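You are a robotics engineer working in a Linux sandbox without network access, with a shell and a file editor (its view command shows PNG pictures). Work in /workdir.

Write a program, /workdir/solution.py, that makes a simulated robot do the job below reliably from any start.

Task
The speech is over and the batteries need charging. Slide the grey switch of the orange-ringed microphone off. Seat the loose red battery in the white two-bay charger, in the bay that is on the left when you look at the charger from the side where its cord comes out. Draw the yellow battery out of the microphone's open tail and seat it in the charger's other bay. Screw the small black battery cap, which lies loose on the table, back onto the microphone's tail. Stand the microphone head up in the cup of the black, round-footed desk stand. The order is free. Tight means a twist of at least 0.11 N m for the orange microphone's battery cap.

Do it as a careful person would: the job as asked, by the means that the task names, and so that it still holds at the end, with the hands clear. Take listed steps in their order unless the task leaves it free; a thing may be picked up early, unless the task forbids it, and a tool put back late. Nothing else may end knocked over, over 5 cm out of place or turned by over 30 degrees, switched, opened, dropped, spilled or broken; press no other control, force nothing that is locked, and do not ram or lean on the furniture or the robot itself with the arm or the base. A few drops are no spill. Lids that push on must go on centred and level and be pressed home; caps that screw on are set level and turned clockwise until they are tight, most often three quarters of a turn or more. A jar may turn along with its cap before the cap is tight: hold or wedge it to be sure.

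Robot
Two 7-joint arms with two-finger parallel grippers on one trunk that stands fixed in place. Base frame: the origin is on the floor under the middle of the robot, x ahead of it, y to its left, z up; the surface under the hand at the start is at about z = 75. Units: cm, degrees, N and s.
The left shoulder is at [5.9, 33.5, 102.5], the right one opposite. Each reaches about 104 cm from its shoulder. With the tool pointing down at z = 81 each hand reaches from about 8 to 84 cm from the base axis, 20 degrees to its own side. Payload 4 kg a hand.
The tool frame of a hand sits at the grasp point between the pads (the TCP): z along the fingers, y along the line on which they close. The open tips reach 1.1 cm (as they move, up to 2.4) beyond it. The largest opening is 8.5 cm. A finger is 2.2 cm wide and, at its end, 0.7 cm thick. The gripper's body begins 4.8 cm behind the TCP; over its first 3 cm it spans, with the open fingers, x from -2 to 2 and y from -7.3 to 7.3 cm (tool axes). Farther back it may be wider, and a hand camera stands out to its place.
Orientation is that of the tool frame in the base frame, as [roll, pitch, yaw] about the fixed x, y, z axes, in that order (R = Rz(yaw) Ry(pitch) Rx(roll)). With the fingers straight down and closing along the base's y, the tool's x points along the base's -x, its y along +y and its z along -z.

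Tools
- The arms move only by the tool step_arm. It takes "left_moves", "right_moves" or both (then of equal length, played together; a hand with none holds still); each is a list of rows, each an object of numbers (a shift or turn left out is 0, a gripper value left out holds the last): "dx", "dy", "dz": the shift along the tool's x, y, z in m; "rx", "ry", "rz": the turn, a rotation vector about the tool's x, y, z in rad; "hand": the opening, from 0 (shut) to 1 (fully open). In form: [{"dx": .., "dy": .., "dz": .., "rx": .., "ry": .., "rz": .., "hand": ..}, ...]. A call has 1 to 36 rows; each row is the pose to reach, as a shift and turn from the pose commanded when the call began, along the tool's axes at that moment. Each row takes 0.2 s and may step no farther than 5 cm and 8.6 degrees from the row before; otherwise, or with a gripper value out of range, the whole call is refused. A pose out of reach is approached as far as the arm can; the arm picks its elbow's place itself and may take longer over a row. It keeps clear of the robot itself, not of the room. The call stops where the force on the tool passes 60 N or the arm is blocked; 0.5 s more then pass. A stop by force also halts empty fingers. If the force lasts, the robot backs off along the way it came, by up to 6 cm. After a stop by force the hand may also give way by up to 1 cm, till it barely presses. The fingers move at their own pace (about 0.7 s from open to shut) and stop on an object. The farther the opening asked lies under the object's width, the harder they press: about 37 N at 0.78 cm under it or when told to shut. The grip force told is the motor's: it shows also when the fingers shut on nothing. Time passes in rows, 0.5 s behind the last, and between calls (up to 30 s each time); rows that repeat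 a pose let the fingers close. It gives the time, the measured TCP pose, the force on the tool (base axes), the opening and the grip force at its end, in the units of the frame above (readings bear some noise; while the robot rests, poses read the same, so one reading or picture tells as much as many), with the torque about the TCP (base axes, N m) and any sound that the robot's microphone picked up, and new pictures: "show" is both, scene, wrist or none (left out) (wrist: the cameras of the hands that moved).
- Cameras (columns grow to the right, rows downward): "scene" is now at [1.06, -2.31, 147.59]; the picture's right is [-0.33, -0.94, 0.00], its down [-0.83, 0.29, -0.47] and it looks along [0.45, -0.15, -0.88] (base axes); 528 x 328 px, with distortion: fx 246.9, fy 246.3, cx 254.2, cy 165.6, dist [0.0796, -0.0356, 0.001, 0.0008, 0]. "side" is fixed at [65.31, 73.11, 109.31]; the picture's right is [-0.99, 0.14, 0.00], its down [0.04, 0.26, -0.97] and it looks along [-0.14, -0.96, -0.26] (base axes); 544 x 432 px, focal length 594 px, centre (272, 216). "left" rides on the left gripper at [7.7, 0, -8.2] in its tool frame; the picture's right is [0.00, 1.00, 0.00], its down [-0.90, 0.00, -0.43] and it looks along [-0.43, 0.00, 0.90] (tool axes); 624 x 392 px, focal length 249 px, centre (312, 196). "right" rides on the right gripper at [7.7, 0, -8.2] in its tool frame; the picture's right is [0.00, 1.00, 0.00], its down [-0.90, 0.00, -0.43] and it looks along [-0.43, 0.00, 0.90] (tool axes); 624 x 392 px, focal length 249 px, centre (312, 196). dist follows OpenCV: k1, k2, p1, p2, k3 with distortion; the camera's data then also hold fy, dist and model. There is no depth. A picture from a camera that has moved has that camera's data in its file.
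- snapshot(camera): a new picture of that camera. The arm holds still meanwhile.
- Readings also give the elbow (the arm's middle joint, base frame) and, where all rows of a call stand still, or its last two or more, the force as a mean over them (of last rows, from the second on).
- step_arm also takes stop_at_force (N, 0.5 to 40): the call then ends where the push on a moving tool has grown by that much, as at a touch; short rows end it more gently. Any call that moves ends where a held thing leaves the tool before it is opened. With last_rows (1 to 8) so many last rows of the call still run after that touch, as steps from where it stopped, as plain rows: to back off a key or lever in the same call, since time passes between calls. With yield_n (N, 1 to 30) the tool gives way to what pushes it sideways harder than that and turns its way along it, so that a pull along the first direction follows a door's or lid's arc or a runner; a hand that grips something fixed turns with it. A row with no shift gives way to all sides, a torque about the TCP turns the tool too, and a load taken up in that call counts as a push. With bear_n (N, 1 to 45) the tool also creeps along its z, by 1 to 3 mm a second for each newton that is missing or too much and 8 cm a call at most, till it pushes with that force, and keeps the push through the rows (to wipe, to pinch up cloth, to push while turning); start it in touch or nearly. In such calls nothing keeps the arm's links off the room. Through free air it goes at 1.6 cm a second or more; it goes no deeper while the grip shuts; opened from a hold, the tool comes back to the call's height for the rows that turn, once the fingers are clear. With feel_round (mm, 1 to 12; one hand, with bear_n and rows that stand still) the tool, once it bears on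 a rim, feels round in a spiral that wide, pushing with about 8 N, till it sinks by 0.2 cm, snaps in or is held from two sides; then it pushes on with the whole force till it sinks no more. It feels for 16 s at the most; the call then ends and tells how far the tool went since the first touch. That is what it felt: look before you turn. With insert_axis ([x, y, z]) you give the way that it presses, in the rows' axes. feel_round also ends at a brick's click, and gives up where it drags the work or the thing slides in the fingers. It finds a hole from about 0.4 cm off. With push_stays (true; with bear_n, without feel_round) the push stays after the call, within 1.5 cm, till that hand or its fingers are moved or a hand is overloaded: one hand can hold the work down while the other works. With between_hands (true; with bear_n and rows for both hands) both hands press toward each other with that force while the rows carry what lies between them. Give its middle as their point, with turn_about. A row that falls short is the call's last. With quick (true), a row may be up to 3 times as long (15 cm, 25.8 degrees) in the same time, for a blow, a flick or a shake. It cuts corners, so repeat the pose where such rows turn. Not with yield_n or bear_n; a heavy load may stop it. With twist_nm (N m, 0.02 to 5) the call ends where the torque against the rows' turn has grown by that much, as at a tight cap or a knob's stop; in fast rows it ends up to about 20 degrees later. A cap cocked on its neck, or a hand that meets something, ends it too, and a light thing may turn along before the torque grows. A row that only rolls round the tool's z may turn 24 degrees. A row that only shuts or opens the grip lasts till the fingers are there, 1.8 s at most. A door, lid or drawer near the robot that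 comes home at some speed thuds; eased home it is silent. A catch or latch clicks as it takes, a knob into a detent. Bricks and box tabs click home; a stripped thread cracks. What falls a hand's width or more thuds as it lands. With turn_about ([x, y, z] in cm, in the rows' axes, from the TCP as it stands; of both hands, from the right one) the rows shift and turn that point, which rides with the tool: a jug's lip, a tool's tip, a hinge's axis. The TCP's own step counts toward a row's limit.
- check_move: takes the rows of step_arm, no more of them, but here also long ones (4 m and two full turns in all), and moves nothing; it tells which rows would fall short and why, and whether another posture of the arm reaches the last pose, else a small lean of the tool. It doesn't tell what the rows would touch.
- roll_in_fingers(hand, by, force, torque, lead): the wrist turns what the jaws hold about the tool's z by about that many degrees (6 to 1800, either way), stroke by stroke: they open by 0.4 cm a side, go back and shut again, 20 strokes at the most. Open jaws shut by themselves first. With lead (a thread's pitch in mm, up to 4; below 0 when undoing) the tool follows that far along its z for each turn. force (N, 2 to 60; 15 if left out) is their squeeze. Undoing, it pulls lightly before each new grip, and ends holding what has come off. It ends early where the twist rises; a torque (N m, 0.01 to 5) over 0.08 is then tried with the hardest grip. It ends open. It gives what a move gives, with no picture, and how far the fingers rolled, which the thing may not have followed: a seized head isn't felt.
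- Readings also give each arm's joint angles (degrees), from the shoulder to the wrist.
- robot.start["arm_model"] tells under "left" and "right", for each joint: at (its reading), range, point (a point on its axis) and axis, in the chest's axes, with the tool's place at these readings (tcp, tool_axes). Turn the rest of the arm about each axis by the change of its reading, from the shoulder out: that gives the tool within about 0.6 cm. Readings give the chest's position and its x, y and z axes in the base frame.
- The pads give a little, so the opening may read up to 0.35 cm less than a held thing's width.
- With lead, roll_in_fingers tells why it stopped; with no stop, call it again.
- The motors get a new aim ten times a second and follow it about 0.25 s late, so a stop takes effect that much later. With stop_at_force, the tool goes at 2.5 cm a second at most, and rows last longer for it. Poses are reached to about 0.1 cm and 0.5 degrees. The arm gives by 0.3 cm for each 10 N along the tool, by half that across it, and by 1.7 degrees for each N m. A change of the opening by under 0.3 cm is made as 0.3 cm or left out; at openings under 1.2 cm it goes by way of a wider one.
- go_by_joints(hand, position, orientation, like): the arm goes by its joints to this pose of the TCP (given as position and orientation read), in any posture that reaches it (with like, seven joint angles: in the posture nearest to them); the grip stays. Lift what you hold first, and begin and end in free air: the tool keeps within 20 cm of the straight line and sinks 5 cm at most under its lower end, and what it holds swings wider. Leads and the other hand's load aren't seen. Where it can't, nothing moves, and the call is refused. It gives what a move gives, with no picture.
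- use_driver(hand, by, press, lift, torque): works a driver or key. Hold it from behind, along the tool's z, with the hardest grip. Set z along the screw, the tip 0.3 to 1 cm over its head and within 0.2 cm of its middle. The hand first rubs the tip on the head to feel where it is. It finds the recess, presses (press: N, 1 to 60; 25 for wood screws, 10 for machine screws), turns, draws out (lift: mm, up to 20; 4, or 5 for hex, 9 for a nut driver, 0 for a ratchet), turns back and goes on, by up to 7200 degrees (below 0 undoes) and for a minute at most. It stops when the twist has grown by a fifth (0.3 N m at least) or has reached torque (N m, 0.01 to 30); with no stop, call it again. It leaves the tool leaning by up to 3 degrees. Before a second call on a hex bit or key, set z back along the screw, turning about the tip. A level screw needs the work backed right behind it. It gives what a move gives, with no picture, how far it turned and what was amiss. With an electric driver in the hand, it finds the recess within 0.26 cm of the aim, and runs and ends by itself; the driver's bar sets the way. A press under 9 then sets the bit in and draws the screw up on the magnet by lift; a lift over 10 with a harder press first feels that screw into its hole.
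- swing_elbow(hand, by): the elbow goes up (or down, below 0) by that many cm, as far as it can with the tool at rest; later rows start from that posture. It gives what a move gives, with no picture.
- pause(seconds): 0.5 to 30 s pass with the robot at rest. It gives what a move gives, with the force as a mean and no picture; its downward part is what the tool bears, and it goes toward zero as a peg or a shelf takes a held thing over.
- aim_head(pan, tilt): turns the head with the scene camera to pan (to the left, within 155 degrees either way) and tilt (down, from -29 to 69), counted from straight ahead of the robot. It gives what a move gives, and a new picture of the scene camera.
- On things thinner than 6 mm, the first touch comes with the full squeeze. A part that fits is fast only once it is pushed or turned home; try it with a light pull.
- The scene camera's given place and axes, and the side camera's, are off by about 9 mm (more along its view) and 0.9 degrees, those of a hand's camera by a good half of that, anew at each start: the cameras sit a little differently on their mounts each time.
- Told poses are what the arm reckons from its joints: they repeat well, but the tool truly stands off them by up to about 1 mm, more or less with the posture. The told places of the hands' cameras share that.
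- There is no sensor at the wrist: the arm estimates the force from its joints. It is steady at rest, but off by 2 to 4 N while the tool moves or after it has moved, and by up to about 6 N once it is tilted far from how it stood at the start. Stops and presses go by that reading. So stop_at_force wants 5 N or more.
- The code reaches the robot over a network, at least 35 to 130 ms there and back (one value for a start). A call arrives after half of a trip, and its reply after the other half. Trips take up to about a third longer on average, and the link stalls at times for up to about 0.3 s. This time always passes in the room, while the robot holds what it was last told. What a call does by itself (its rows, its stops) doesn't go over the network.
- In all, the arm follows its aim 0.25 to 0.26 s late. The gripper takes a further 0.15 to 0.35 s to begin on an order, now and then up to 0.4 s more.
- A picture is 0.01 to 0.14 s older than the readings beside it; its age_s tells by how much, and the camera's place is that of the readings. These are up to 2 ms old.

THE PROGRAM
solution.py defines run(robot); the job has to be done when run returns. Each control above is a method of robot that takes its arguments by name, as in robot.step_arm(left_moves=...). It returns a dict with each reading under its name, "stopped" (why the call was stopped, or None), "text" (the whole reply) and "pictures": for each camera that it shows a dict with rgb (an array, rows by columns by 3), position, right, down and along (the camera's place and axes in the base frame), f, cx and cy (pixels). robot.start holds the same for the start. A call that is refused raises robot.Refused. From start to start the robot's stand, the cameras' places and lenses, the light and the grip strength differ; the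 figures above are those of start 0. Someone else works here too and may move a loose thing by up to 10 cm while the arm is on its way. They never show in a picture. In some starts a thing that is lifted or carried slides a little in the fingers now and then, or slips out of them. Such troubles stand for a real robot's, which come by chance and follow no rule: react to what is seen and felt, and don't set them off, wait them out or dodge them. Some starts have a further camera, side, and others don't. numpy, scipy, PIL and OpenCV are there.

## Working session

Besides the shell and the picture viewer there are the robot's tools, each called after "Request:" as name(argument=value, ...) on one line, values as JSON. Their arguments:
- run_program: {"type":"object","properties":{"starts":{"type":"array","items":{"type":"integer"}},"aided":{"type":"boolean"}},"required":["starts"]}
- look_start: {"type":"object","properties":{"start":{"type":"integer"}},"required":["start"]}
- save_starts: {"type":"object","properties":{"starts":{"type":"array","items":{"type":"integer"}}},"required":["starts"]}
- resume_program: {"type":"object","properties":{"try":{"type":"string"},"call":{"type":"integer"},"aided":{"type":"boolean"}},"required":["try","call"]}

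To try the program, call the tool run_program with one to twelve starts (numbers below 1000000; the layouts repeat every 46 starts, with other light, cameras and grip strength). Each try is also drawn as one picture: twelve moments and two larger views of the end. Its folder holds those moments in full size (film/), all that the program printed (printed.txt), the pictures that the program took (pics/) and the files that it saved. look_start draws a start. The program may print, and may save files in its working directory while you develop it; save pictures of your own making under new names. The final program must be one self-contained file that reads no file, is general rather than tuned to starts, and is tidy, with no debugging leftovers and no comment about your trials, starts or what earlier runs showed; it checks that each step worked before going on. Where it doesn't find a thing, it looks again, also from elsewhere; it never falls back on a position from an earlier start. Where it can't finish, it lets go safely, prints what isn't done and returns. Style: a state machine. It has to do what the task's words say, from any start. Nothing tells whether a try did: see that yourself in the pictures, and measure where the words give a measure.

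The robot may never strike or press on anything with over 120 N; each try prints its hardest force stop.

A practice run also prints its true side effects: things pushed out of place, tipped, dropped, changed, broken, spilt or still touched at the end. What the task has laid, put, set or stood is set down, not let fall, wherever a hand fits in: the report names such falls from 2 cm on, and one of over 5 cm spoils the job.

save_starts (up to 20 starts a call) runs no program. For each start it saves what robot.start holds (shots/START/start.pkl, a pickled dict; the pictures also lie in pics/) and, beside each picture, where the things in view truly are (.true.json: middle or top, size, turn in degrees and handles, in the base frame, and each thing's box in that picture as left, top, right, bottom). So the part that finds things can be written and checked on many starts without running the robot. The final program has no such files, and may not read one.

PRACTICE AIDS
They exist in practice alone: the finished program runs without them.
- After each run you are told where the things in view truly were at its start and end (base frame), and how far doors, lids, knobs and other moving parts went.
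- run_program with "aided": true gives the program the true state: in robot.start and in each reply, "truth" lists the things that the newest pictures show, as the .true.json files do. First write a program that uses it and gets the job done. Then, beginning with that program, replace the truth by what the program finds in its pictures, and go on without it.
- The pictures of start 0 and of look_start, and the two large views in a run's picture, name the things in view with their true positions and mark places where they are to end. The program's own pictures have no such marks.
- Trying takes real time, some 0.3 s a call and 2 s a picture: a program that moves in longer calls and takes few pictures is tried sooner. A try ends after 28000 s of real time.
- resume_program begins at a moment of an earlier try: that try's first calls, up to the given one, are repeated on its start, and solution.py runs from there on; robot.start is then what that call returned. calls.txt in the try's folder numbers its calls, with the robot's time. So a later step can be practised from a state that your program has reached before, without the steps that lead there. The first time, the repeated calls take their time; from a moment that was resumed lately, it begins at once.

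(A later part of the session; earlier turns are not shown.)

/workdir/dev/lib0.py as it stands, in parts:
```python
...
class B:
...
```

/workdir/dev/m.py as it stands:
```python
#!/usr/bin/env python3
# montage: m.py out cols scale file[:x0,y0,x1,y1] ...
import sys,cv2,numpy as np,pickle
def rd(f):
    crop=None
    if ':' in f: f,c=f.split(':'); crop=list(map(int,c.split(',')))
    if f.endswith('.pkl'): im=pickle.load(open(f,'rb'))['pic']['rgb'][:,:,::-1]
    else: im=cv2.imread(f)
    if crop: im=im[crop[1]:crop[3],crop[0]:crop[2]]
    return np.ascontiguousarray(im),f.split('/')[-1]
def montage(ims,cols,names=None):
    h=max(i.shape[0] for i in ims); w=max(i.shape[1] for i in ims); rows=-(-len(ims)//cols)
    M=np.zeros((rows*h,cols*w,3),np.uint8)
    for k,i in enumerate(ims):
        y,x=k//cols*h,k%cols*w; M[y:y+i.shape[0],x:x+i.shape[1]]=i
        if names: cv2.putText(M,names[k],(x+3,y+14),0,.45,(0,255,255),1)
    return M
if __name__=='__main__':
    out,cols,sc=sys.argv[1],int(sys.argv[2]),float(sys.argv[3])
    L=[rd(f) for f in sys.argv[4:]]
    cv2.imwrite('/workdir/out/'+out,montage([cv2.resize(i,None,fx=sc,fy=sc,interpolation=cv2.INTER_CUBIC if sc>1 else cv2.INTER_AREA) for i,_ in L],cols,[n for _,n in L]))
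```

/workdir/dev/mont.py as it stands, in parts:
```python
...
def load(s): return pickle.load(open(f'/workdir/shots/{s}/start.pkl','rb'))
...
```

View /workdir/out/a.png

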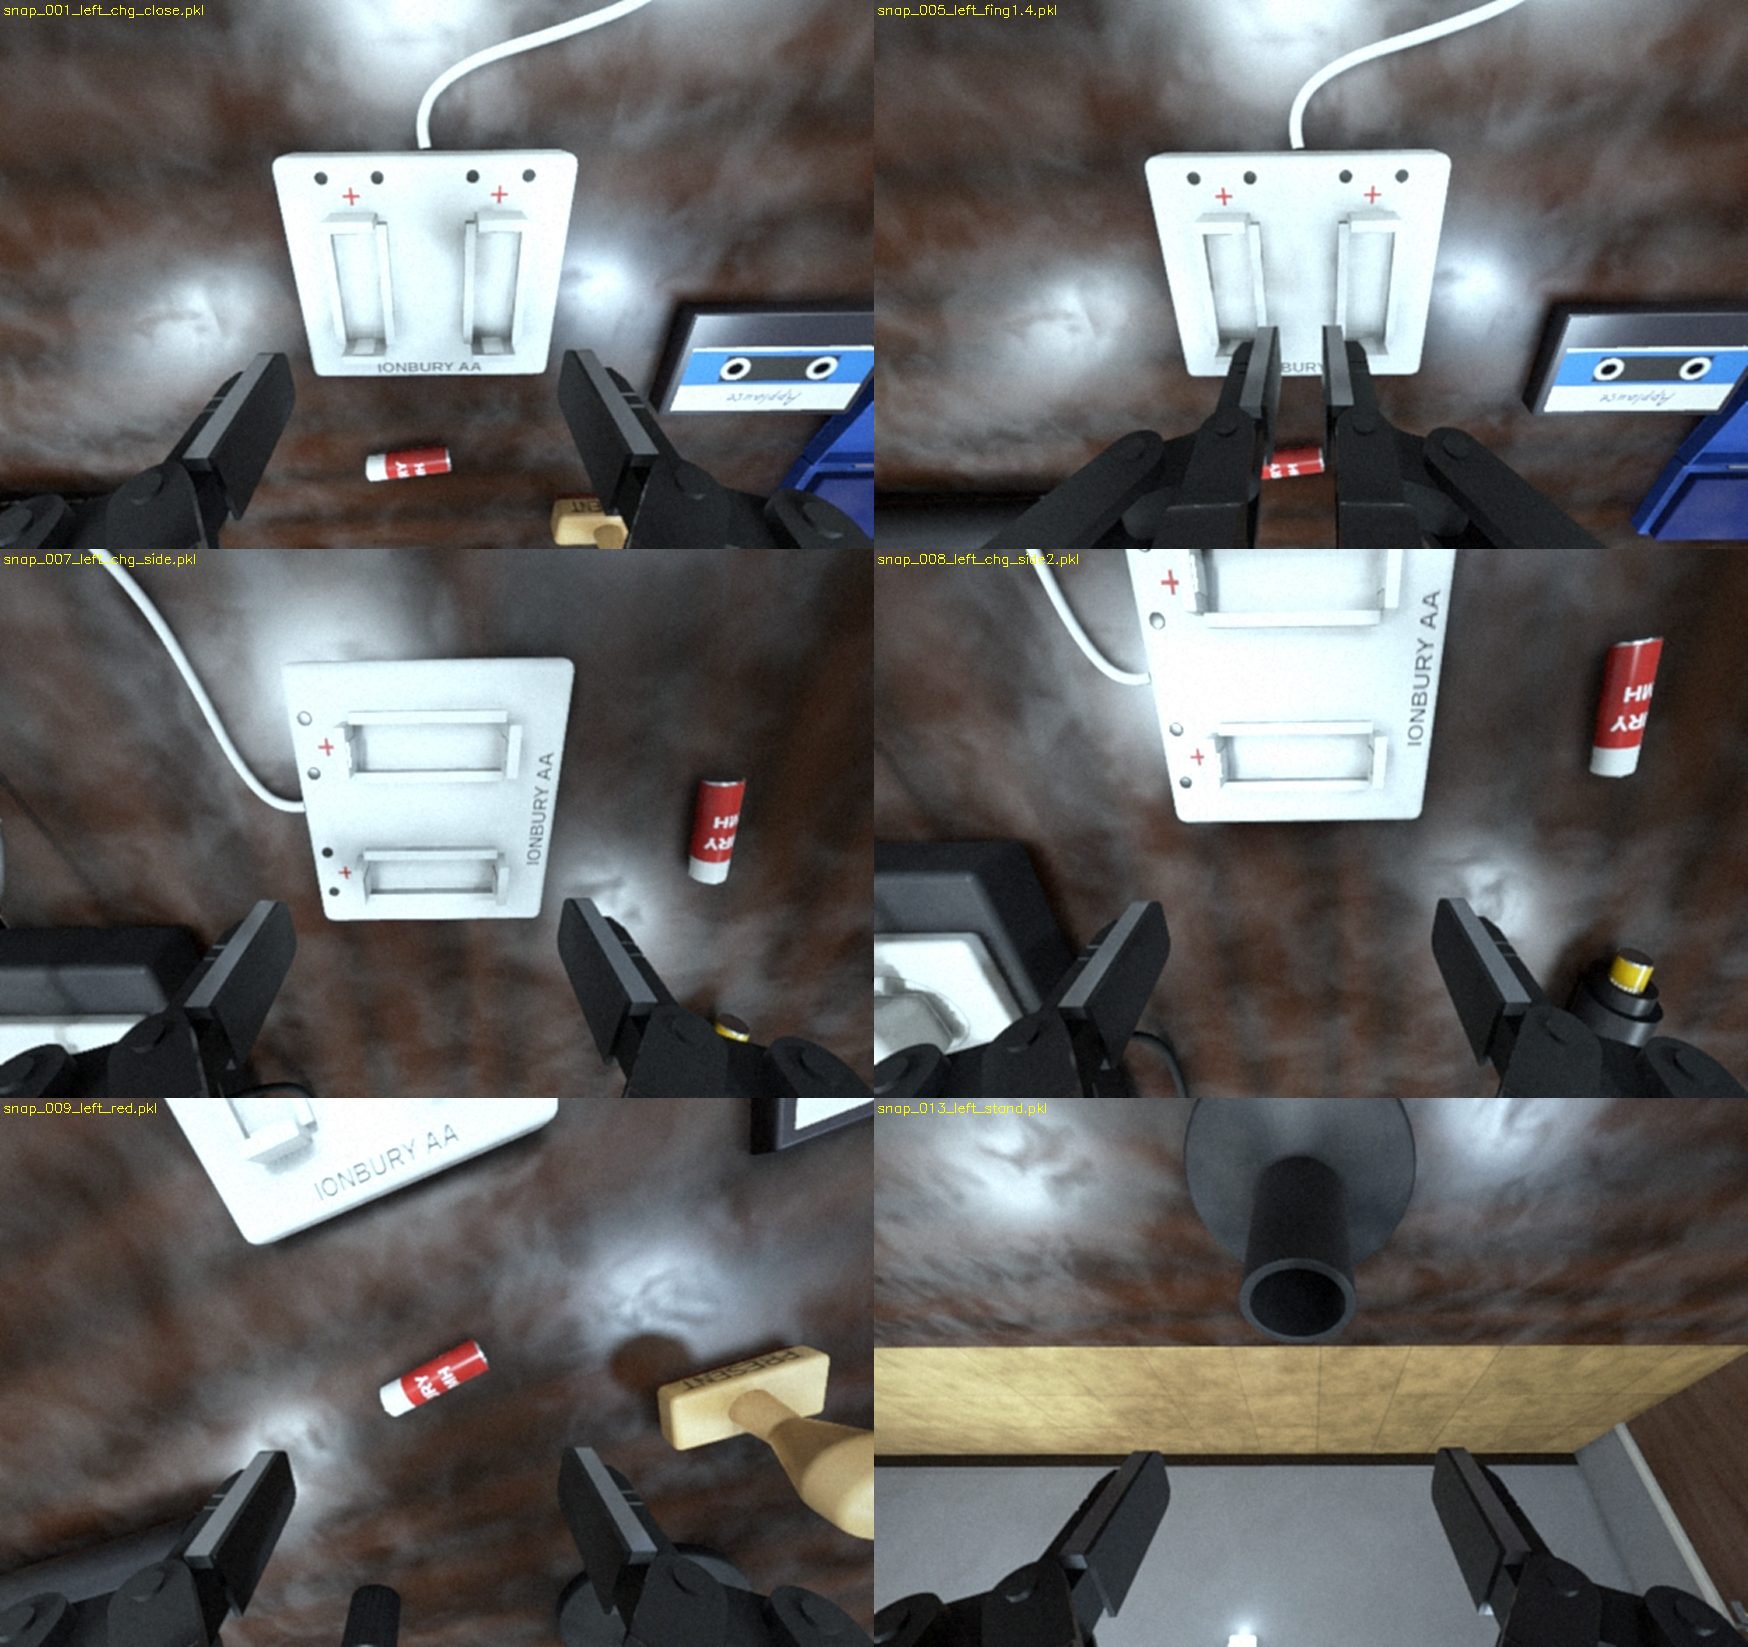

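View /workdir/out/b.png

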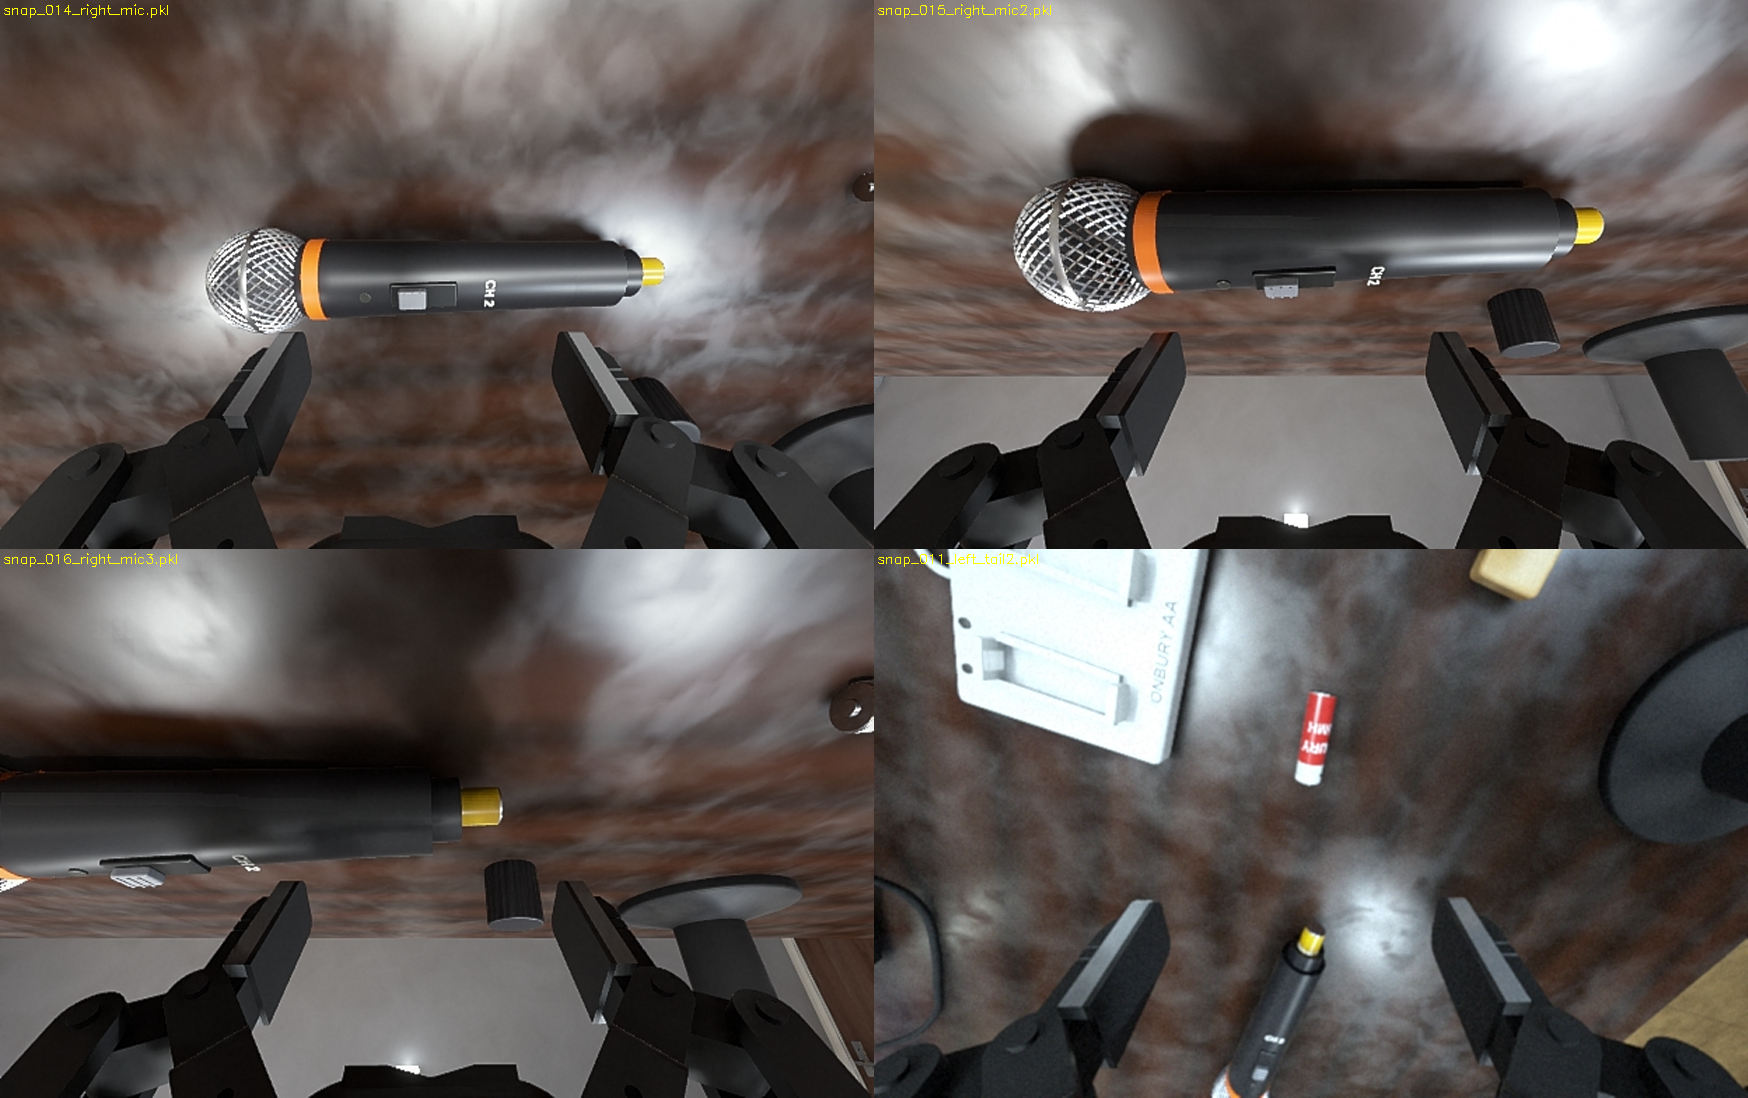

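```bash
cd /workdir
cat > dev/p1_geometry.py <<'E'
import time

import cv2
import numpy as np
from scipy.ndimage import map_coordinates
from scipy.optimize import least_squares
from scipy.spatial.transform import Rotation

X, Y, Z = np.eye(3)


# ---------------------------------------------------------------- geometry (cm, degrees)

def unit(v):
    v = np.asarray(v, float)
    return v / np.maximum(np.linalg.norm(v, axis=-1, keepdims=True), 1e-12)


def norm(v):
    return float(np.linalg.norm(v))


def flat(v):
    return np.array([v[0], v[1], 0.0])


def at_height(p, z):
    return np.array([p[0], p[1], z], float)


def heading(degrees):
    return np.array([np.cos(np.radians(degrees)), np.sin(np.radians(degrees)), 0.0])


def bearing(v):
    return float(np.degrees(np.arctan2(v[1], v[0])))


def angle_between(a, b):
    return float(np.degrees(np.arccos(np.clip(unit(a) @ unit(b), -1, 1))))


def turn(axis, degrees):
    return Rotation.from_rotvec(unit(axis) * np.radians(degrees)).as_matrix()


def swing(a, b):
    """The smallest rotation that takes direction a to direction b."""
    axis = np.cross(unit(a), unit(b))
    if norm(axis) < 1e-9:
        axis = axes_from(a)[:, 0]
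    return turn(axis, angle_between(a, b))


def axes_from(z, x=None):
    """A rotation matrix with the given z axis, and its x axis as near to x as it can be."""
    z = unit(z)
    if x is None:
        x = X if abs(z[0]) < 0.8 else Y
    x = unit(x - z * (x @ z))
    return np.column_stack([x, np.cross(z, x), z])


class Pose:
    """A rigid placement: position p and rotation matrix R."""

    def __init__(self, p, R=None):
        self.p = np.array(p, float)
        self.R = np.eye(3) if R is None else np.array(R, float)

    x = property(lambda self: self.R[:, 0])
    y = property(lambda self: self.R[:, 1])
    z = property(lambda self: self.R[:, 2])

    def __matmul__(self, other):
        return Pose(self.p + self.R @ other.p, self.R @ other.R)

    def inverse(self):
        return Pose(-self.R.T @ self.p, self.R.T)

    def to_world(self, points):
        return np.asarray(points, float) @ self.R.T + self.p

    def to_local(self, points):
        return (np.asarray(points, float) - self.p) @ self.R

    def shifted(self, by):
        return Pose(self.p + by, self.R)

    def at(self, p):
        return Pose(p, self.R)

    def turned(self, R, about=None):
        about = self.p if about is None else about
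        return Pose(about + R @ (self.p - about), R @ self.R)

    def nudged(self, step):
        """Shifted and turned along its own axes by six numbers (cm, radians)."""
        return self @ Pose(step[:3], Rotation.from_rotvec(step[3:]).as_matrix())

    def gap(self, other):
        """Distance and angle to another pose."""
        angle = Rotation.from_matrix(self.R.T @ other.R).magnitude()
        return norm(self.p - other.p), float(np.degrees(angle))


def between(a, b, extra_roll=0.0, step=3.5, angle=7.5):
    """Poses from a (left out) to b: a straight line, a swing of z and a roll about z."""
    tilt = Rotation.from_matrix(swing(a.z, b.z)).as_rotvec()
    rest = (swing(a.z, b.z) @ a.R).T @ b.R
    roll = np.degrees(np.arctan2(rest[1, 0], rest[0, 0])) + extra_roll
    total = abs(roll) + np.degrees(norm(tilt))
    n = int(max(1, np.ceil(norm(b.p - a.p) / step), np.ceil(total / angle)))
    return [Pose(a.p + (b.p - a.p) * f, Rotation.from_rotvec(tilt * f).as_matrix() @ a.R @ turn(Z, roll * f))
            for f in np.arange(1, n + 1) / n]


E
cat > dev/p2_kinematics.py <<'E'
# ---------------------------------------------------------------- arm kinematics

class Kinematics:
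    """Forward and inverse kinematics of one arm, for many postures at once."""

    def __init__(self, model, chest):
        self.rest = np.array(model["at"], float)
        self.low, self.high = np.array(model["range"], float).T
        self.points = chest.to_world(model["point"])
        self.axes = unit(np.array(model["axis"]) @ chest.R.T)
        tool_axes = np.array(model["tool_axes"])
        self.tool = chest @ Pose(model["tcp"], axes_from(tool_axes[2], tool_axes[0]))
        self.shoulder = self.points[1]
        self.outward = np.sign(self.shoulder[1])
        self.skews = [np.cross(np.eye(3), axis) for axis in self.axes]

    def forward(self, q):
        """Tool positions and rotations, and the joints' points and axes."""
        R = np.tile(np.eye(3), (len(q), 1, 1))
        t = np.zeros((len(q), 3))
        points, axes = [], []
        for point, axis, K, a in zip(self.points, self.axes, self.skews, np.radians(q - self.rest).T):
            points.append(R @ point + t)
            axes.append(R @ axis)
            R = R @ (np.eye(3) + np.sin(a)[:, None, None] * K + (1 - np.cos(a))[:, None, None] * (K @ K))
            t = points[-1] - R @ point
        return R @ self.tool.p + t, R @ self.tool.R, np.stack(points, 1), np.stack(axes, 1)

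    def strain(self, q, points, axes):
        """How awkward postures are (joints near their ends, elbow low or inward), and the gradient."""
        below = np.exp((self.low + 12 - q) / 12)
        above = np.exp((q - self.high + 12) / 12)
        slope = (above - below) / 12
        elbow = points[:, 3]
        side = self.outward * (elbow[:, 1] - self.shoulder[1])
        sag = np.exp((self.shoulder[2] + 2 - elbow[:, 2]) / 8)
        tuck = np.exp((-22 - side) / 8)
        pull = -(sag[:, None] * Z + tuck[:, None] * self.outward * Y) / 8
        reach = np.cross(axes[:, :3], elbow[:, None] - points[:, :3])
        slope[:, :3] += np.radians(np.einsum("nij,nj->ni", reach, pull))
        return (below + above).sum(1) + sag + tuck, slope

    def solve(self, q, pose, rounds):
        """Bring postures q to a pose while easing them. Gives the postures and their strain (inf: no reach)."""
        for i in range(rounds + 1):
            p, R, points, axes = self.forward(q)
            miss = np.hstack([(pose.p - p) / 30, Rotation.from_matrix(pose.R @ R.transpose(0, 2, 1)).as_rotvec()])
            cost, slope = self.strain(q, points, axes)
            if i == rounds:
                return q, np.where(np.linalg.norm(miss, axis=1) < 0.01, cost, np.inf)
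            J = np.concatenate([np.cross(axes, p[:, None] - points) / 30, axes], 2).transpose(0, 2, 1)
            inverse = J.transpose(0, 2, 1) @ np.linalg.inv(J @ J.transpose(0, 2, 1) + 1e-3 * np.eye(6))
            ease = -np.einsum("nij,nj->ni", np.eye(7) - inverse @ J, slope) * 300
            ease *= (i < rounds - 2) * 3 / np.maximum(3, np.abs(ease).max(1, keepdims=True))
            step = np.degrees(np.einsum("nij,nj->ni", inverse, miss))
            step *= 25 / np.maximum(25, np.abs(step).max(1, keepdims=True))
            q = np.clip(q + step + ease, self.low + 1, self.high - 1)

    def follow(self, q, start, poses):
        """The worst strain of postures q on a straight run through poses."""
        worst = np.zeros(len(q))
        for pose in poses:
            for stop in between(start, pose, step=8, angle=20):
                q, cost = self.solve(q, stop, 5)
                worst = np.maximum(worst, cost)
            start = pose
        return worst

    def best_posture(self, poses):
        """The posture at the first pose from which the run through all the poses is easiest, and its strain."""
        seeds = np.array([[0, 45, swivel, 80, wrist, bend, roll] for swivel in (-60, 30)
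                          for wrist, bend in ((0, 60), (60, 60), (-60, -50), (60, -50), (140, 50), (-140, 50))
                          for roll in (-130, 0, 130)], float)
        q, cost = self.solve(seeds, poses[0], 30)
        q, cost = q[np.isfinite(cost)], cost[np.isfinite(cost)]
        if len(q):
            cost = np.maximum(cost, self.follow(q, poses[0], poses[1:]))
            cost = cost + 0.002 * np.abs(q[:, 4]) + 0.002 * np.abs(q[:, 6])
            if np.isfinite(cost.min()):
                return q[cost.argmin()], float(cost.min())
        return None, np.inf


E
cat > dev/t_kin.py <<'E'
import pickle
for f in ('p1_geometry','p2_kinematics'): exec(open(f'/workdir/dev/{f}.py').read())
st=pickle.load(open('/workdir/shots/0/start.pkl','rb'))
chest=Pose(st['chest position'],np.array(st['chest axes']).T)
K={h:Kinematics(st['arm_model'][h],chest) for h in ('left','right')}
np.set_printoptions(precision=1,suppress=True,linewidth=150)
def show(tag,h,poses):
    t=time.time(); q,c=K[h].best_posture(poses)
    print(tag,h,q,round(c,2),None if q is None else K[h].forward(q[None])[2][0,3],round(time.time()-t,2))
if __name__=='__main__':
    print(K['left'].forward(np.array([[-10.4, 78.4, -98.6, 68.5, 107.9, 86.3, 121.6]]))[:2])
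    print(K['right'].forward(np.array([[51.5, 44.5, 23.9, 106.9, 56.8, 5.1, 86.2]]))[:2])
    for a in range(0,360,45): show(f'down {a}','left',[Pose([48,9,80],axes_from(-Z,heading(a)))])
    for a in range(0,360,45): show(f'down {a}','right',[Pose([60,-15,80],axes_from(-Z,heading(a)))])
    for p in ([77,15],[82,10],[87,15],[82,20],[90,22]):
        for az in (20,35,50):
            for up in (1,-1): show(f'stand {p} {az} cam{up}','right',[Pose([*p,98],axes_from(heading(az),up*Z)),Pose([*p,88],axes_from(heading(az),up*Z))])
E
python3 dev/t_kin.py
```

```text
(array([[77. , 15.1, 92. ]]), array([[[-0.9, -0. ,  0.5],
        [-0. ,  1. , -0. ],
        [-0.5, -0. , -0.9]]]))
(array([[60. , -7. , 80.9]]), array([[[-0.8,  0. ,  0.6],
        [ 0. ,  1. , -0. ],
        [-0.6, -0. , -0.8]]]))
down 0 left [ 10.3  45.3 -31.2  96.7  30.4  46.7 -55.3] 0.39 [ 35.3  28.3 132.3] 0.02
down 45 left [ 12.3  44.4 -27.7  96.8  27.1  45.6 -97.6] 0.48 [ 34.7  27.4 132.7] 0.01
down 90 left [  -3.6   57.7  -60.2   96.2 -123.5  -61.6   14.9] 0.52 [ 41.1  36.  125.4] 0.01
down 135 left [  -3.3   57.3  -59.5   96.2 -124.1  -61.1  -29.8] 0.55 [ 41.   35.9 125.7] 0.01
down 180 left [  0.2  52.6 -50.6  96.3  48.3  55.4 110.8] 0.51 [ 39.1  33.6 128.4] 0.02
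down 225 left [  1.6  51.2 -47.6  96.3  45.6  53.7  67.8] 0.41 [ 38.5  32.8 129.2] 0.01
down 270 left [  2.2  50.7 -46.4  96.4  44.5  53.1  23.6] 0.32 [ 38.3  32.5 129.5] 0.01
down 315 left [ 10.6  45.1 -30.5  96.7  29.8  46.5  -9.8] 0.3 [ 35.2  28.1 132.4] 0.01
down 0 right [  9.4  50.8 -16.7  77.4  16.   54.2 -29.7] 0.29 [ 38.1 -28.3 129.2] 0.01
down 45 right [  1.3  54.3 -33.5  76.9  31.8  58.1   4.5] 0.24 [ 40.  -32.9 127.3] 0.01
down 90 right [ -0.6  55.6 -37.8  76.9  35.9  59.6  46.9] 0.33 [ 40.5 -34.1 126.6] 0.01
down 135 right [  2.6  53.6 -30.7  77.   29.3  57.2  96.2] 0.43 [ 39.6 -32.1 127.7] 0.01
down 180 right [ -4.   58.4 -46.   76.7  43.5  62.9 132.1] 0.61 [ 41.5 -36.2 124.9] 0.01
down 225 right [  -7.1   62.   -54.8   76.7 -128.5  -67.2   -7.5] 0.54 [ 42.5 -38.4 122.7] 0.01
down 270 right [  11.4   50.2  -12.9   77.5   12.3   53.6 -117.1] 0.5 [ 37.7 -27.2 129.5] 0.01
down 315 right [  7.8  51.3 -19.9  77.3  19.   54.7 -76.8] 0.38 [ 38.4 -29.1 129. ] 0.01
stand [77, 15] 20 cam1 right [ 28.4  64.5 -24.7  80.2 -20.7 -61.8  33.5] 1.2 [ 39.6 -15.5 120.9] 0.02
stand [77, 15] 20 cam-1 right [  17.5   73.   -49.2   79.7  -12.   -67.  -127.7] 1.5 [ 44.5 -21.7 115.2] 0.02
stand [77, 15] 35 cam1 right [ 23.   62.  -18.5  83.8   3.7 -53.7  14.2] 0.79 [ 40.3 -19.1 122.4] 0.02
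stand [77, 15] 35 cam-1 right [   7.4   73.4  -51.6   83.1    6.5  -51.8 -135.1] 1.33 [ 45.9 -28.6 115. ] 0.02
stand [77, 15] 50 cam1 right [ 12.   64.9 -25.2  79.2  34.9 -46.5  -0.6] 0.69 [ 43.3 -25.7 120.6] 0.02
stand [77, 15] 50 cam-1 right [  11.9   65.   -25.4   79.2 -145.2   46.4   -0.3] 1.1 [ 43.3 -25.7 120.5] 0.02
stand [82, 10] 20 cam1 right [ 22.5  64.7 -22.9  78.2 -14.3 -56.4  29.1] 0.95 [ 41.3 -19.1 120.7] 0.02
stand [82, 10] 20 cam-1 right [  11.6   72.8  -47.5   77.6   -7.7  -59.9 -131. ] 1.34 [ 45.4 -25.7 115.4] 0.02
stand [82, 10] 35 cam1 right [ 15.4  63.9 -20.7  79.3  12.9 -49.1  10.2] 0.69 [ 42.5 -23.6 121.2] 0.02
stand [82, 10] 35 cam-1 right [   1.1   75.2  -53.2   78.6   13.7  -43.8 -138.3] 1.43 [ 46.5 -33.  113.7] 0.02
stand [82, 10] 50 cam1 right [  7.9  66.6 -22.3  72.1  46.3 -44.7 -12.7] 0.73 [ 44.2 -28.3 119.4] 0.02
stand [82, 10] 50 cam-1 right [   4.6   68.4  -29.7   72.  -132.1   41.3   -7.8] 0.99 [ 44.9 -30.5 118.3] 0.02
stand [87, 15] 20 cam1 right [ 28.5  70.7 -17.5  58.7 -19.9 -44.4  31.5] 1.49 [ 41.1 -14.6 116.6] 0.02
stand [87, 15] 20 cam-1 right [  18.9   77.2  -45.    58.   -11.   -48.6 -128.6] 1.83 [ 44.9 -20.4 112.2] 0.02
stand [87, 15] 35 cam1 right [ 19.   70.8 -22.5  60.6  12.7 -37.5  11.2] 1.08 [ 43.7 -20.7 116.6] 0.02
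stand [87, 15] 35 cam-1 right [   8.9   79.3  -52.7   59.9   14.   -33.7 -139.7] 1.97 [ 46.9 -27.4 110.8] 0.02
stand [87, 15] 50 cam1 right [ 15.1  72.9 -17.4  52.6  51.3 -37.4 -25.9] 1.26 [ 44.9 -23.1 115. ] 0.02
stand [87, 15] 50 cam-1 right [  11.2   74.9  -28.8   52.4 -124.    32.9  -19.8] 1.46 [ 45.9 -25.7 113.7] 0.02
stand [82, 20] 20 cam1 right [ 28.   73.4 -34.7  60.6 -20.  -53.1  46.9] 1.76 [ 41.8 -14.7 114.8] 0.02
stand [82, 20] 20 cam-1 right [  23.8   77.5  -47.8   60.3  -14.3  -55.5 -124.2] 2.02 [ 43.8 -17.2 112.1] 0.02
stand [82, 20] 35 cam1 right [ 25.7  68.5 -19.9  65.6   2.5 -42.3  16.7] 1.16 [ 41.4 -16.6 118.1] 0.02
stand [82, 20] 35 cam-1 right [  14.4   77.2  -50.3   64.9    5.7  -41.2 -135.6] 1.75 [ 45.8 -23.6 112.3] 0.02
stand [82, 20] 50 cam1 right [ 16.1  71.7 -27.5  60.6  40.1 -35.6  -6.1] 1.1 [ 44.5 -22.6 115.9] 0.02
stand [82, 20] 50 cam-1 right [  13.6   73.4  -34.4   60.5 -138.9   33.2   -0.7] 1.43 [ 45.2 -24.2 114.8] 0.02
stand [90, 22] 20 cam1 right [ 35.8  80.9 -13.3  31.4 -35.5 -31.1  45.2] 3.86 [ 40.   -9.2 109.3] 0.02
stand [90, 22] 20 cam-1 right [  30.6   84.4  -41.    30.7  -20.4  -35.2 -121.3] 4.11 [ 42.4 -12.3 107. ] 0.02
stand [90, 22] 35 cam1 right [ 30.   78.   -8.6  37.6   7.6 -25.2   1.5] 2.44 [ 41.9 -12.9 111.3] 0.02
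stand [90, 22] 35 cam-1 right [  20.5   84.9  -52.2   36.6   13.1  -22.5 -140. ] 3.58 [ 45.5 -19.1 106.7] 0.02
stand [90, 22] 50 cam1 right [ 27.5  81.8   7.6  27.4  48.6 -32.  -52.1] 3.83 [ 43.2 -14.3 108.4] 0.02
stand [90, 22] 50 cam-1 right [  23.    82.8  -15.4   26.9 -115.7   27.   -44.9] 4.0 [ 44.6 -17.2 107.9] 0.02
```

```bash
cd /workdir; cat > dev/p3_rig.py <<'E'
# ---------------------------------------------------------------- the robot

class Setback(Exception):
    """A step did not work out. The machine looks at the table again and decides what to do."""


FULL_OPENING = 8.5
CAMERA_MOUNT = Pose([7.7, 0.0, -8.2], axes_from([-0.4313, 0.0, 0.9022], Y))


def tip_reach(opening):
    """How far the fingertips stand beyond the TCP at an opening; they swing on links 5.7 cm long."""
    return 5.715 * np.sqrt(1 - (opening / 11.43 - 0.103) ** 2) - 3.285


class Picture:
    """A hand camera's picture, with the tool pose that it was taken from."""

    def __init__(self, arm, data):
        self.arm = arm
        self.rgb = np.asarray(data["rgb"])
        self.f, self.centre = data["f"], np.array([data["cx"], data["cy"]]) - 0.5
        told = Pose(data["position"], axes_from(data["along"], np.array(data["right"])))
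        self.tool = told @ arm.told_mount.inverse()
        self.opening = arm.opening

    @property
    def camera(self):
        return self.tool @ self.arm.mount

    def project(self, points):
        local = self.camera.to_local(points)
        return local[..., :2] / np.maximum(local[..., 2:], 0.1) * self.f + self.centre

    def rays(self, pixels):
        slopes = (np.asarray(pixels, float) - self.centre) / self.f
        return unit(np.concatenate([slopes, np.ones_like(slopes[..., :1])], -1) @ self.camera.R.T)

    def on_level(self, pixels, z):
        """Where the rays through pixels meet the level plane at height z."""
        rays, origin = self.rays(pixels), self.camera.p
        return origin + rays * (z - origin[2]) / np.minimum(rays[..., 2:], -1e-3)


class Arm:
    """One arm with its gripper and camera."""

    def __init__(self, rig, name):
        self.rig, self.name = rig, name
        readings = rig.readings
        chest = Pose(readings["chest position"], np.array(readings["chest axes"]).T)
        self.kinematics = Kinematics(readings["arm_model"][name], chest)
        self.told_mount = CAMERA_MOUNT
        self.mount = CAMERA_MOUNT

    def read(self, key):
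        return self.rig.readings[f"{self.name}_{key}"]

    @property
    def pose(self):
        return Pose(self.read("position"), Rotation.from_euler("xyz", self.read("orientation"), True).as_matrix())

    opening = property(lambda self: float(self.read("grip_width")))
    joints = property(lambda self: np.array(self.read("joint angles"), float))
    force = property(lambda self: np.array(self.read("wrist_force"), float))

    def rows(self, poses, opening=None):
        here, rows = self.pose.inverse(), []
        for pose in poses:
            step = here @ pose
            values = [*step.p / 100, *Rotation.from_matrix(step.R).as_rotvec()]
            rows.append(dict(zip(("dx", "dy", "dz", "rx", "ry", "rz"), map(float, values))))
            if opening is not None:
                rows[-1]["hand"] = float(np.clip(opening / FULL_OPENING, 0, 1))
        return {f"{self.name}_moves": rows}

    def run(self, poses, opening=None, **options):
        """Play poses as rows. Gives the reason why they were stopped, or None."""
        for i in range(0, len(poses), 22):
            stopped = self.rig.call("step_arm", **self.rows(poses[i:i + 22], opening), **options)["stopped"]
            if stopped:
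                return stopped
        return None

    def path(self, targets, extra_roll=0.0, step=3.5, angle=7.5):
        """Poses along straight lines through the targets; the extra roll goes into the leg that turns most."""
        legs = list(zip([self.pose] + targets[:-1], targets))
        longest = int(np.argmax([a.gap(b)[1] for a, b in legs]))
        return [pose for i, (a, b) in enumerate(legs) for pose in between(a, b, extra_roll * (i == longest), step, angle)]

    def allows(self, poses):
        """Whether the arm can play these poses from where it stands."""
        stride = max(3, -(-len(poses) // 36))
        reply = self.rig.robot.check_move(**self.rows(poses[::-1][::stride][::-1]))
        return "fall short" not in reply["text"]

    def move(self, *targets, opening=None, extra_roll=0.0, step=3.5, angle=7.5):
        """Go through free air along straight lines."""
        stopped = self.run(self.path(list(targets), extra_roll, step, angle), opening)
        distance, angle = self.pose.gap(targets[-1])
        if stopped or distance > 0.8 or angle > 3:
            raise Setback(f"the {self.name} arm did not get to its pose ({stopped or 'out of reach'})")

    def settle(self, target):
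        """Take out what is left of the error after a move."""
        for _ in range(3):
            distance, angle = self.pose.gap(target)
            if distance < 0.04 and angle < 0.2:
                break
            self.run(between(self.pose, target, step=1.0, angle=3.0) + [target])

    def feel(self, target, force, step=0.25):
        """Go slowly toward a pose. Gives True if a touch ended the move."""
        return self.run(between(self.pose, target, step=step), stop_at_force=force) is not None

    def grip(self, opening):
        self.run([self.pose], opening)
        return self.opening

    def picture(self):
        reply = self.rig.call("snapshot", camera=self.name)
        return Picture(self, reply["pictures"][self.name])

    def go_by_joints(self, pose, posture):
        angles = Rotation.from_matrix(pose.R).as_euler("xyz", True)
        self.rig.call("go_by_joints", hand=self.name, position=pose.p.tolist(), orientation=angles.tolist(),
                      like=posture.tolist())


class Rig:
    """The robot's controls and its newest readings."""

    def __init__(self, robot):
        self.robot = robot
        self.readings = dict(robot.start)
        self.left, self.right = Arm(self, "left"), Arm(self, "right")

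    def call(self, control, **arguments):
        try:
            reply = getattr(self.robot, control)(**arguments)
        except self.robot.Refused as refusal:
            raise Setback(f"{control} was refused: {refusal}") from None
        self.readings.update(reply)
        return reply


E
cat > dev/xp.py <<'E'
# experiment helpers
import pickle
for f in ('p1_geometry','p2_kinematics','p3_rig'): exec(open(f'/workdir/dev/{f}.py').read())
np.set_printoptions(precision=2,suppress=True,linewidth=170)
class XRig(Rig):
    n=0
    def __init__(s,robot):
        if 'arm_model' not in robot.start:
            robot.start['arm_model']=pickle.load(open('/workdir/shots/0/start.pkl','rb'))['arm_model']
        super().__init__(robot); s.k=0
    def call(s,control,**a):
        t=time.time(); r=super().call(control,**a); s.k+=1
        if control!='snapshot':
            hs=[h for h in('left','right') if h+'_moves' in a or a.get('hand')==h] or ['left','right']
            std=('clock','left_','right_','chest','head pan','left joints','right joints')
            extra=[l for l in r['text'].split('\n') if not l.startswith(std)]
            opts={k:v for k,v in a.items() if not k.endswith('moves') and k not in('position','orientation','like','hand')}
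            for h in hs: print(f"#{s.k} t={r['clock']} {control} {opts or ''} {h} p={r[h+'_position']} o={r[h+'_orientation']} F={r[h+'_wrist_force']} T={r[h+'_ft_torque']} w={r[h+'_grip_width']} g={r[h+'_gripper_force']} q={np.round(r[h+'_joint angles']).astype(int).tolist()}",r['stopped'] or '',extra or '')
        return r
    def snap(s,arm,tag):
        p=arm.picture(); s.n+=1
        pickle.dump({'pic':s.readings['pictures'][arm.name],'st':{k:v for k,v in s.readings.items() if k not in('pictures','arm_model')}},open(f'snap_{s.n:03d}_{arm.name}_{tag}.pkl','wb')); return p
    def truth(s,*names):
        for t in s.readings.get('truth',[]):
            if any(n in t['name'] for n in names): print('   TRUTH',{k:v for k,v in t.items() if k not in('box','handles','shut_open','size')})
def view_pose(target,direction,dist,up):
    """tool pose whose camera looks at target along direction"""
    cam=Pose(np.array(target,float)-unit(direction)*dist,axes_from(direction,np.cross(-np.array(up,float),direction)))
    return cam@CAMERA_MOUNT.inverse()
def jump(arm,plan,safe=97):
    here=arm.pose
    if here.p[2]<safe-1: arm.move(here.at(at_height(here.p,safe)))
    top=plan[0].at(at_height(plan[0].p,max(safe-3,plan[0].p[2])))
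    q,c=arm.kinematics.best_posture([top]+plan); print('posture',q,c)
    arm.go_by_joints(top,q); arm.move(plan[0])
def down(a): return axes_from(-Z,heading(a))
E
cat > solution.py <<'E'
exec(open('/workdir/dev/xp.py').read())
def run(robot):
    g=XRig(robot); L,R=g.left,g.right
    jump(L,[Pose([54,-3,80],down(180))])
    for w in (0,1.4,3.4,8.5):
        L.grip(w); L.move(Pose([54,-3,78.2],down(180))); L.feel(Pose([54,-3,75.5],down(180)),5,0.1); g.call('pause',seconds=0.5); print('tip',tip_reach(w)); L.move(Pose([54,-3,80],down(180)))
    # observer
    jump(R,[view_pose([43,9,77.5],[0.0,1,-0.3],17,Z)]); g.snap(R,'obs0')
    # red: plus end points to heading -80; camera on plus side
    c=np.array([55.4,7.5,75.7]); G=Pose(at_height(c,75.15+tip_reach(1.4)),down(-80))
    P=Pose([43,11.7,80.5],down(180))
    jump(L,[G.shifted(5*Z),G,G.shifted(5*Z),P]); L.grip(3.5); g.snap(L,'pre'); L.move(G,step=1); L.settle(G); g.snap(L,'at'); L.grip(0); g.snap(L,'held')
    L.move(G.shifted(5*Z),step=1.5); g.snap(L,'held_up'); L.move(P.shifted(2.5*Z)); L.move(P.shifted(1*Z)); L.settle(P.shifted(1*Z)); g.snap(L,'over'); g.snap(R,'obs1'); g.truth('rechargeable')
    L.feel(P.shifted(-2*Z),6,0.1); g.snap(L,'touch'); g.snap(R,'obs2'); g.truth('rechargeable')
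    for i in range(3):
        L.feel(L.pose.shifted(-0.6*Z),8,0.1); g.snap(R,'obs3'); g.truth('rechargeable')
    L.grip(2.4); L.move(P.shifted(3*Z)); g.snap(L,'after'); g.snap(R,'obs4'); g.truth('rechargeable')
    L.grip(0); L.feel(P.shifted(-2*Z),6,0.1)
    for i in range(3):
        L.feel(L.pose.shifted(-0.6*Z),8,0.1); g.snap(R,'obs5'); g.truth('rechargeable')
    L.move(P.shifted(3*Z)); g.snap(L,'after2'); g.snap(R,'obs6'); g.truth('rechargeable')
E
```

```text
(no output)
```

Request:
run_program(starts=[0], aided=true)

```text
start 0: the program crashed; ended at 37 s after 24 calls; force stops 0; side effects: none; picture: runs/005_start0/film.png
truly, at the start (base frame, cm): orange microphone switch middle [60.0, -16.9, 79.3], slid to 1.0 (shut 0.0, open 1.0); rechargeable cell middle [55.4, 7.5, 75.7], turned -170.0 degrees; right charger bay top [43.0, 11.7, 76.8], turned 90.0 degrees; rechargeable cell middle [60.0, -7.0, 76.6], turned -90.0 degrees; left charger bay top [43.0, 6.3, 76.8], turned 90.0 degrees; orange-ringed microphone middle [60.0, -16.3, 77.1], turned -90.0 degrees; cup of the desk stand top [77.0, 15.0, 77.0], turned 180.0 degrees; reset key middle [41.0, -36.2, 80.8], slid to -0.0 (shut 0.0, open 0.2); timer power switch middle [45.9, -36.6, 77.5], slid to 0.0 (shut 0.0, open 1.2); cell charger middle [43.0, 9.0, 76.5], turned 90.0 degrees; applause cassette middle [48.2, 26.0, 75.6], turned -90.0 degrees; start and stop key middle [41.0, -40.8, 80.8], slid to -0.0 (shut 0.0, open 0.2); pen pot middle [27.0, 32.0, 79.9], turned 180.0 degrees; charger cord middle [28.2, 11.3, 76.5]; rubber stamp middle [61.0, 20.0, 78.8], turned -90.0 degrees; timer plug middle [25.0, -15.0, 79.2], turned 180.0 degrees
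truly, at the end (base frame, cm): orange microphone switch middle [60.0, -16.9, 79.3], slid to 1.0 (shut 0.0, open 1.0); rechargeable cell middle [55.4, 7.5, 75.7], turned -170.0 degrees; right charger bay top [43.0, 11.7, 76.8], turned 90.0 degrees; rechargeable cell middle [60.0, -7.0, 76.6], turned -90.0 degrees; left charger bay top [43.0, 6.3, 76.8], turned 90.0 degrees; orange-ringed microphone middle [60.0, -16.3, 77.1], turned -90.0 degrees; cup of the desk stand top [77.0, 15.0, 77.0], turned 180.0 degrees; orange microphone's battery cap middle [70.0, -2.0, 76.8], turned 180.0 degrees; cell charger middle [43.0, 9.0, 76.5], turned 90.0 degrees; rubber stamp middle [61.0, 20.0, 78.8], turned -90.0 degrees; charger plug middle [25.0, -5.0, 79.2], turned 180.0 degrees; microphone desk stand middle [77.0, 15.0, 79.7], turned 180.0 degrees; charger cord middle [28.2, 11.3, 76.5]; applause cassette middle [48.2, 26.0, 75.6], turned -90.0 degrees; reset key middle [41.0, -36.2, 80.8], slid to -0.0 (shut 0.0, open 0.2); timer plug middle [25.0, -15.0, 79.2], turned 180.0 degrees
truly, parts that move: orange microphone switch slides from 0 (shut) to 10 (open) mm: 10 at the start, 10 to 10 on the way, 10 at the end; reset key slides from 0 (shut) to 2 (open) mm: -0 at the start, -0 to -0 on the way, -0 at the end; timer power switch slides from 0 (shut) to 12 (open) mm: 0 at the start, 0 to 0 on the way, 0 at the end; start and stop key slides from 0 (shut) to 2 (open) mm: -0 at the start, -0 to -0 on the way, -0 at the end
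, -49, 77, 22, 83, 145]  
tip 2.3209000226524727
#17 t=26.4 step_arm  left p=[53.95, -2.97, 80.05] o=[-180.0, 0.3, 179.7] F=[-0.6, 1.7, 0.6] T=[-0.42, -0.07, -0.03] w=3.4 g=0.0 q=[19, 59, -39, 69, 38, 64, 120]  
#18 t=27.8 step_arm  left p=[53.97, -3.03, 79.97] o=[-180.0, 0.3, 179.7] F=[-0.6, 1.3, 0.7] T=[-0.32, -0.05, -0.02] w=8.51 g=0.1 q=[19, 59, -39, 69, 38, 64, 120]  
#19 t=28.6 step_arm  left p=[54.01, -3.03, 78.25] o=[179.9, -0.1, -179.8] F=[-0.8, 0.5, 0.7] T=[-0.13, -0.01, 0.03] w=8.51 g=0.0 q=[19, 61, -39, 69, 38, 63, 119]  
#20 t=33.6 step_arm {'stop_at_force': 5} left p=[54.01, -2.92, 76.09] o=[179.9, -0.1, -179.8] F=[-0.6, 0.2, 2.1] T=[-0.24, -0.13, 0.0] w=8.51 g=0.0 q=[19, 62, -38, 70, 39, 60, 119]  
#21 t=35.0 step_arm {'stop_at_force': 5} left p=[54.0, -3.01, 76.07] o=[180.0, 0.0, 179.7] F=[-0.4, 0.2, 2.0] T=[-0.18, -0.14, 0.1] w=8.51 g=0.0 q=[19, 62, -38, 70, 39, 60, 119] stopped in row 4 (left hand): the force on the tool changed by as much as was asked; the commanded pose now lies on the row's line, as far along as the tool got ["stopped in row 4 (left hand): the force on the tool changed by as much as was asked; the commanded pose now lies on the row's line, as far along as the tool got"]
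#22 t=36.1 pause {'seconds': 0.5} left p=[54.0, -3.0, 76.07] o=[180.0, 0.0, 179.7] F=[-0.7, 0.2, 1.4] T=[-0.21, -0.14, 0.09] w=8.51 g=0.1 q=[19, 62, -38, 70, 39, 60, 119]  
#22 t=36.1 pause {'seconds': 0.5} right p=[50.68, -19.55, 105.0] o=[-180.0, 0.0, -180.0] F=[-0.5, -0.9, -0.3] T=[0.11, -0.07, 0.02] w=8.51 g=0.1 q=[-12, 29, -49, 77, 22, 83, 145]  
tip 1.1031322409397593
#23 t=37.1 step_arm  left p=[53.93, -2.97, 80.01] o=[-179.9, 0.1, -179.8] F=[1.5, 0.6, -1.1] T=[-0.17, 0.18, -0.07] w=8.51 g=0.1 q=[19, 59, -39, 69, 37, 64, 120]  
posture [-11.78  68.93 -25.   116.07  91.56 -75.54   2.2 ] 2.1205727985639955
Traceback (most recent call last):
  File "solution.py", line 8, in run
    jump(R,[view_pose([43,9,77.5],[0.0,1,-0.3],17,Z)]); g.snap(R,'obs0')
    ~~~~^^^^^^^^^^^^^^^^^^^^^^^^^^^^^^^^^^^^^^^^^^^^^^
  File "<string>", line 35, in jump
  File "<string>", line 126, in go_by_joints
  File "<string>", line 12, in call
  File "<string>", line 142, in call
<run_path>.Setback: go_by_joints was refused: it found no way there; nothing moved
```

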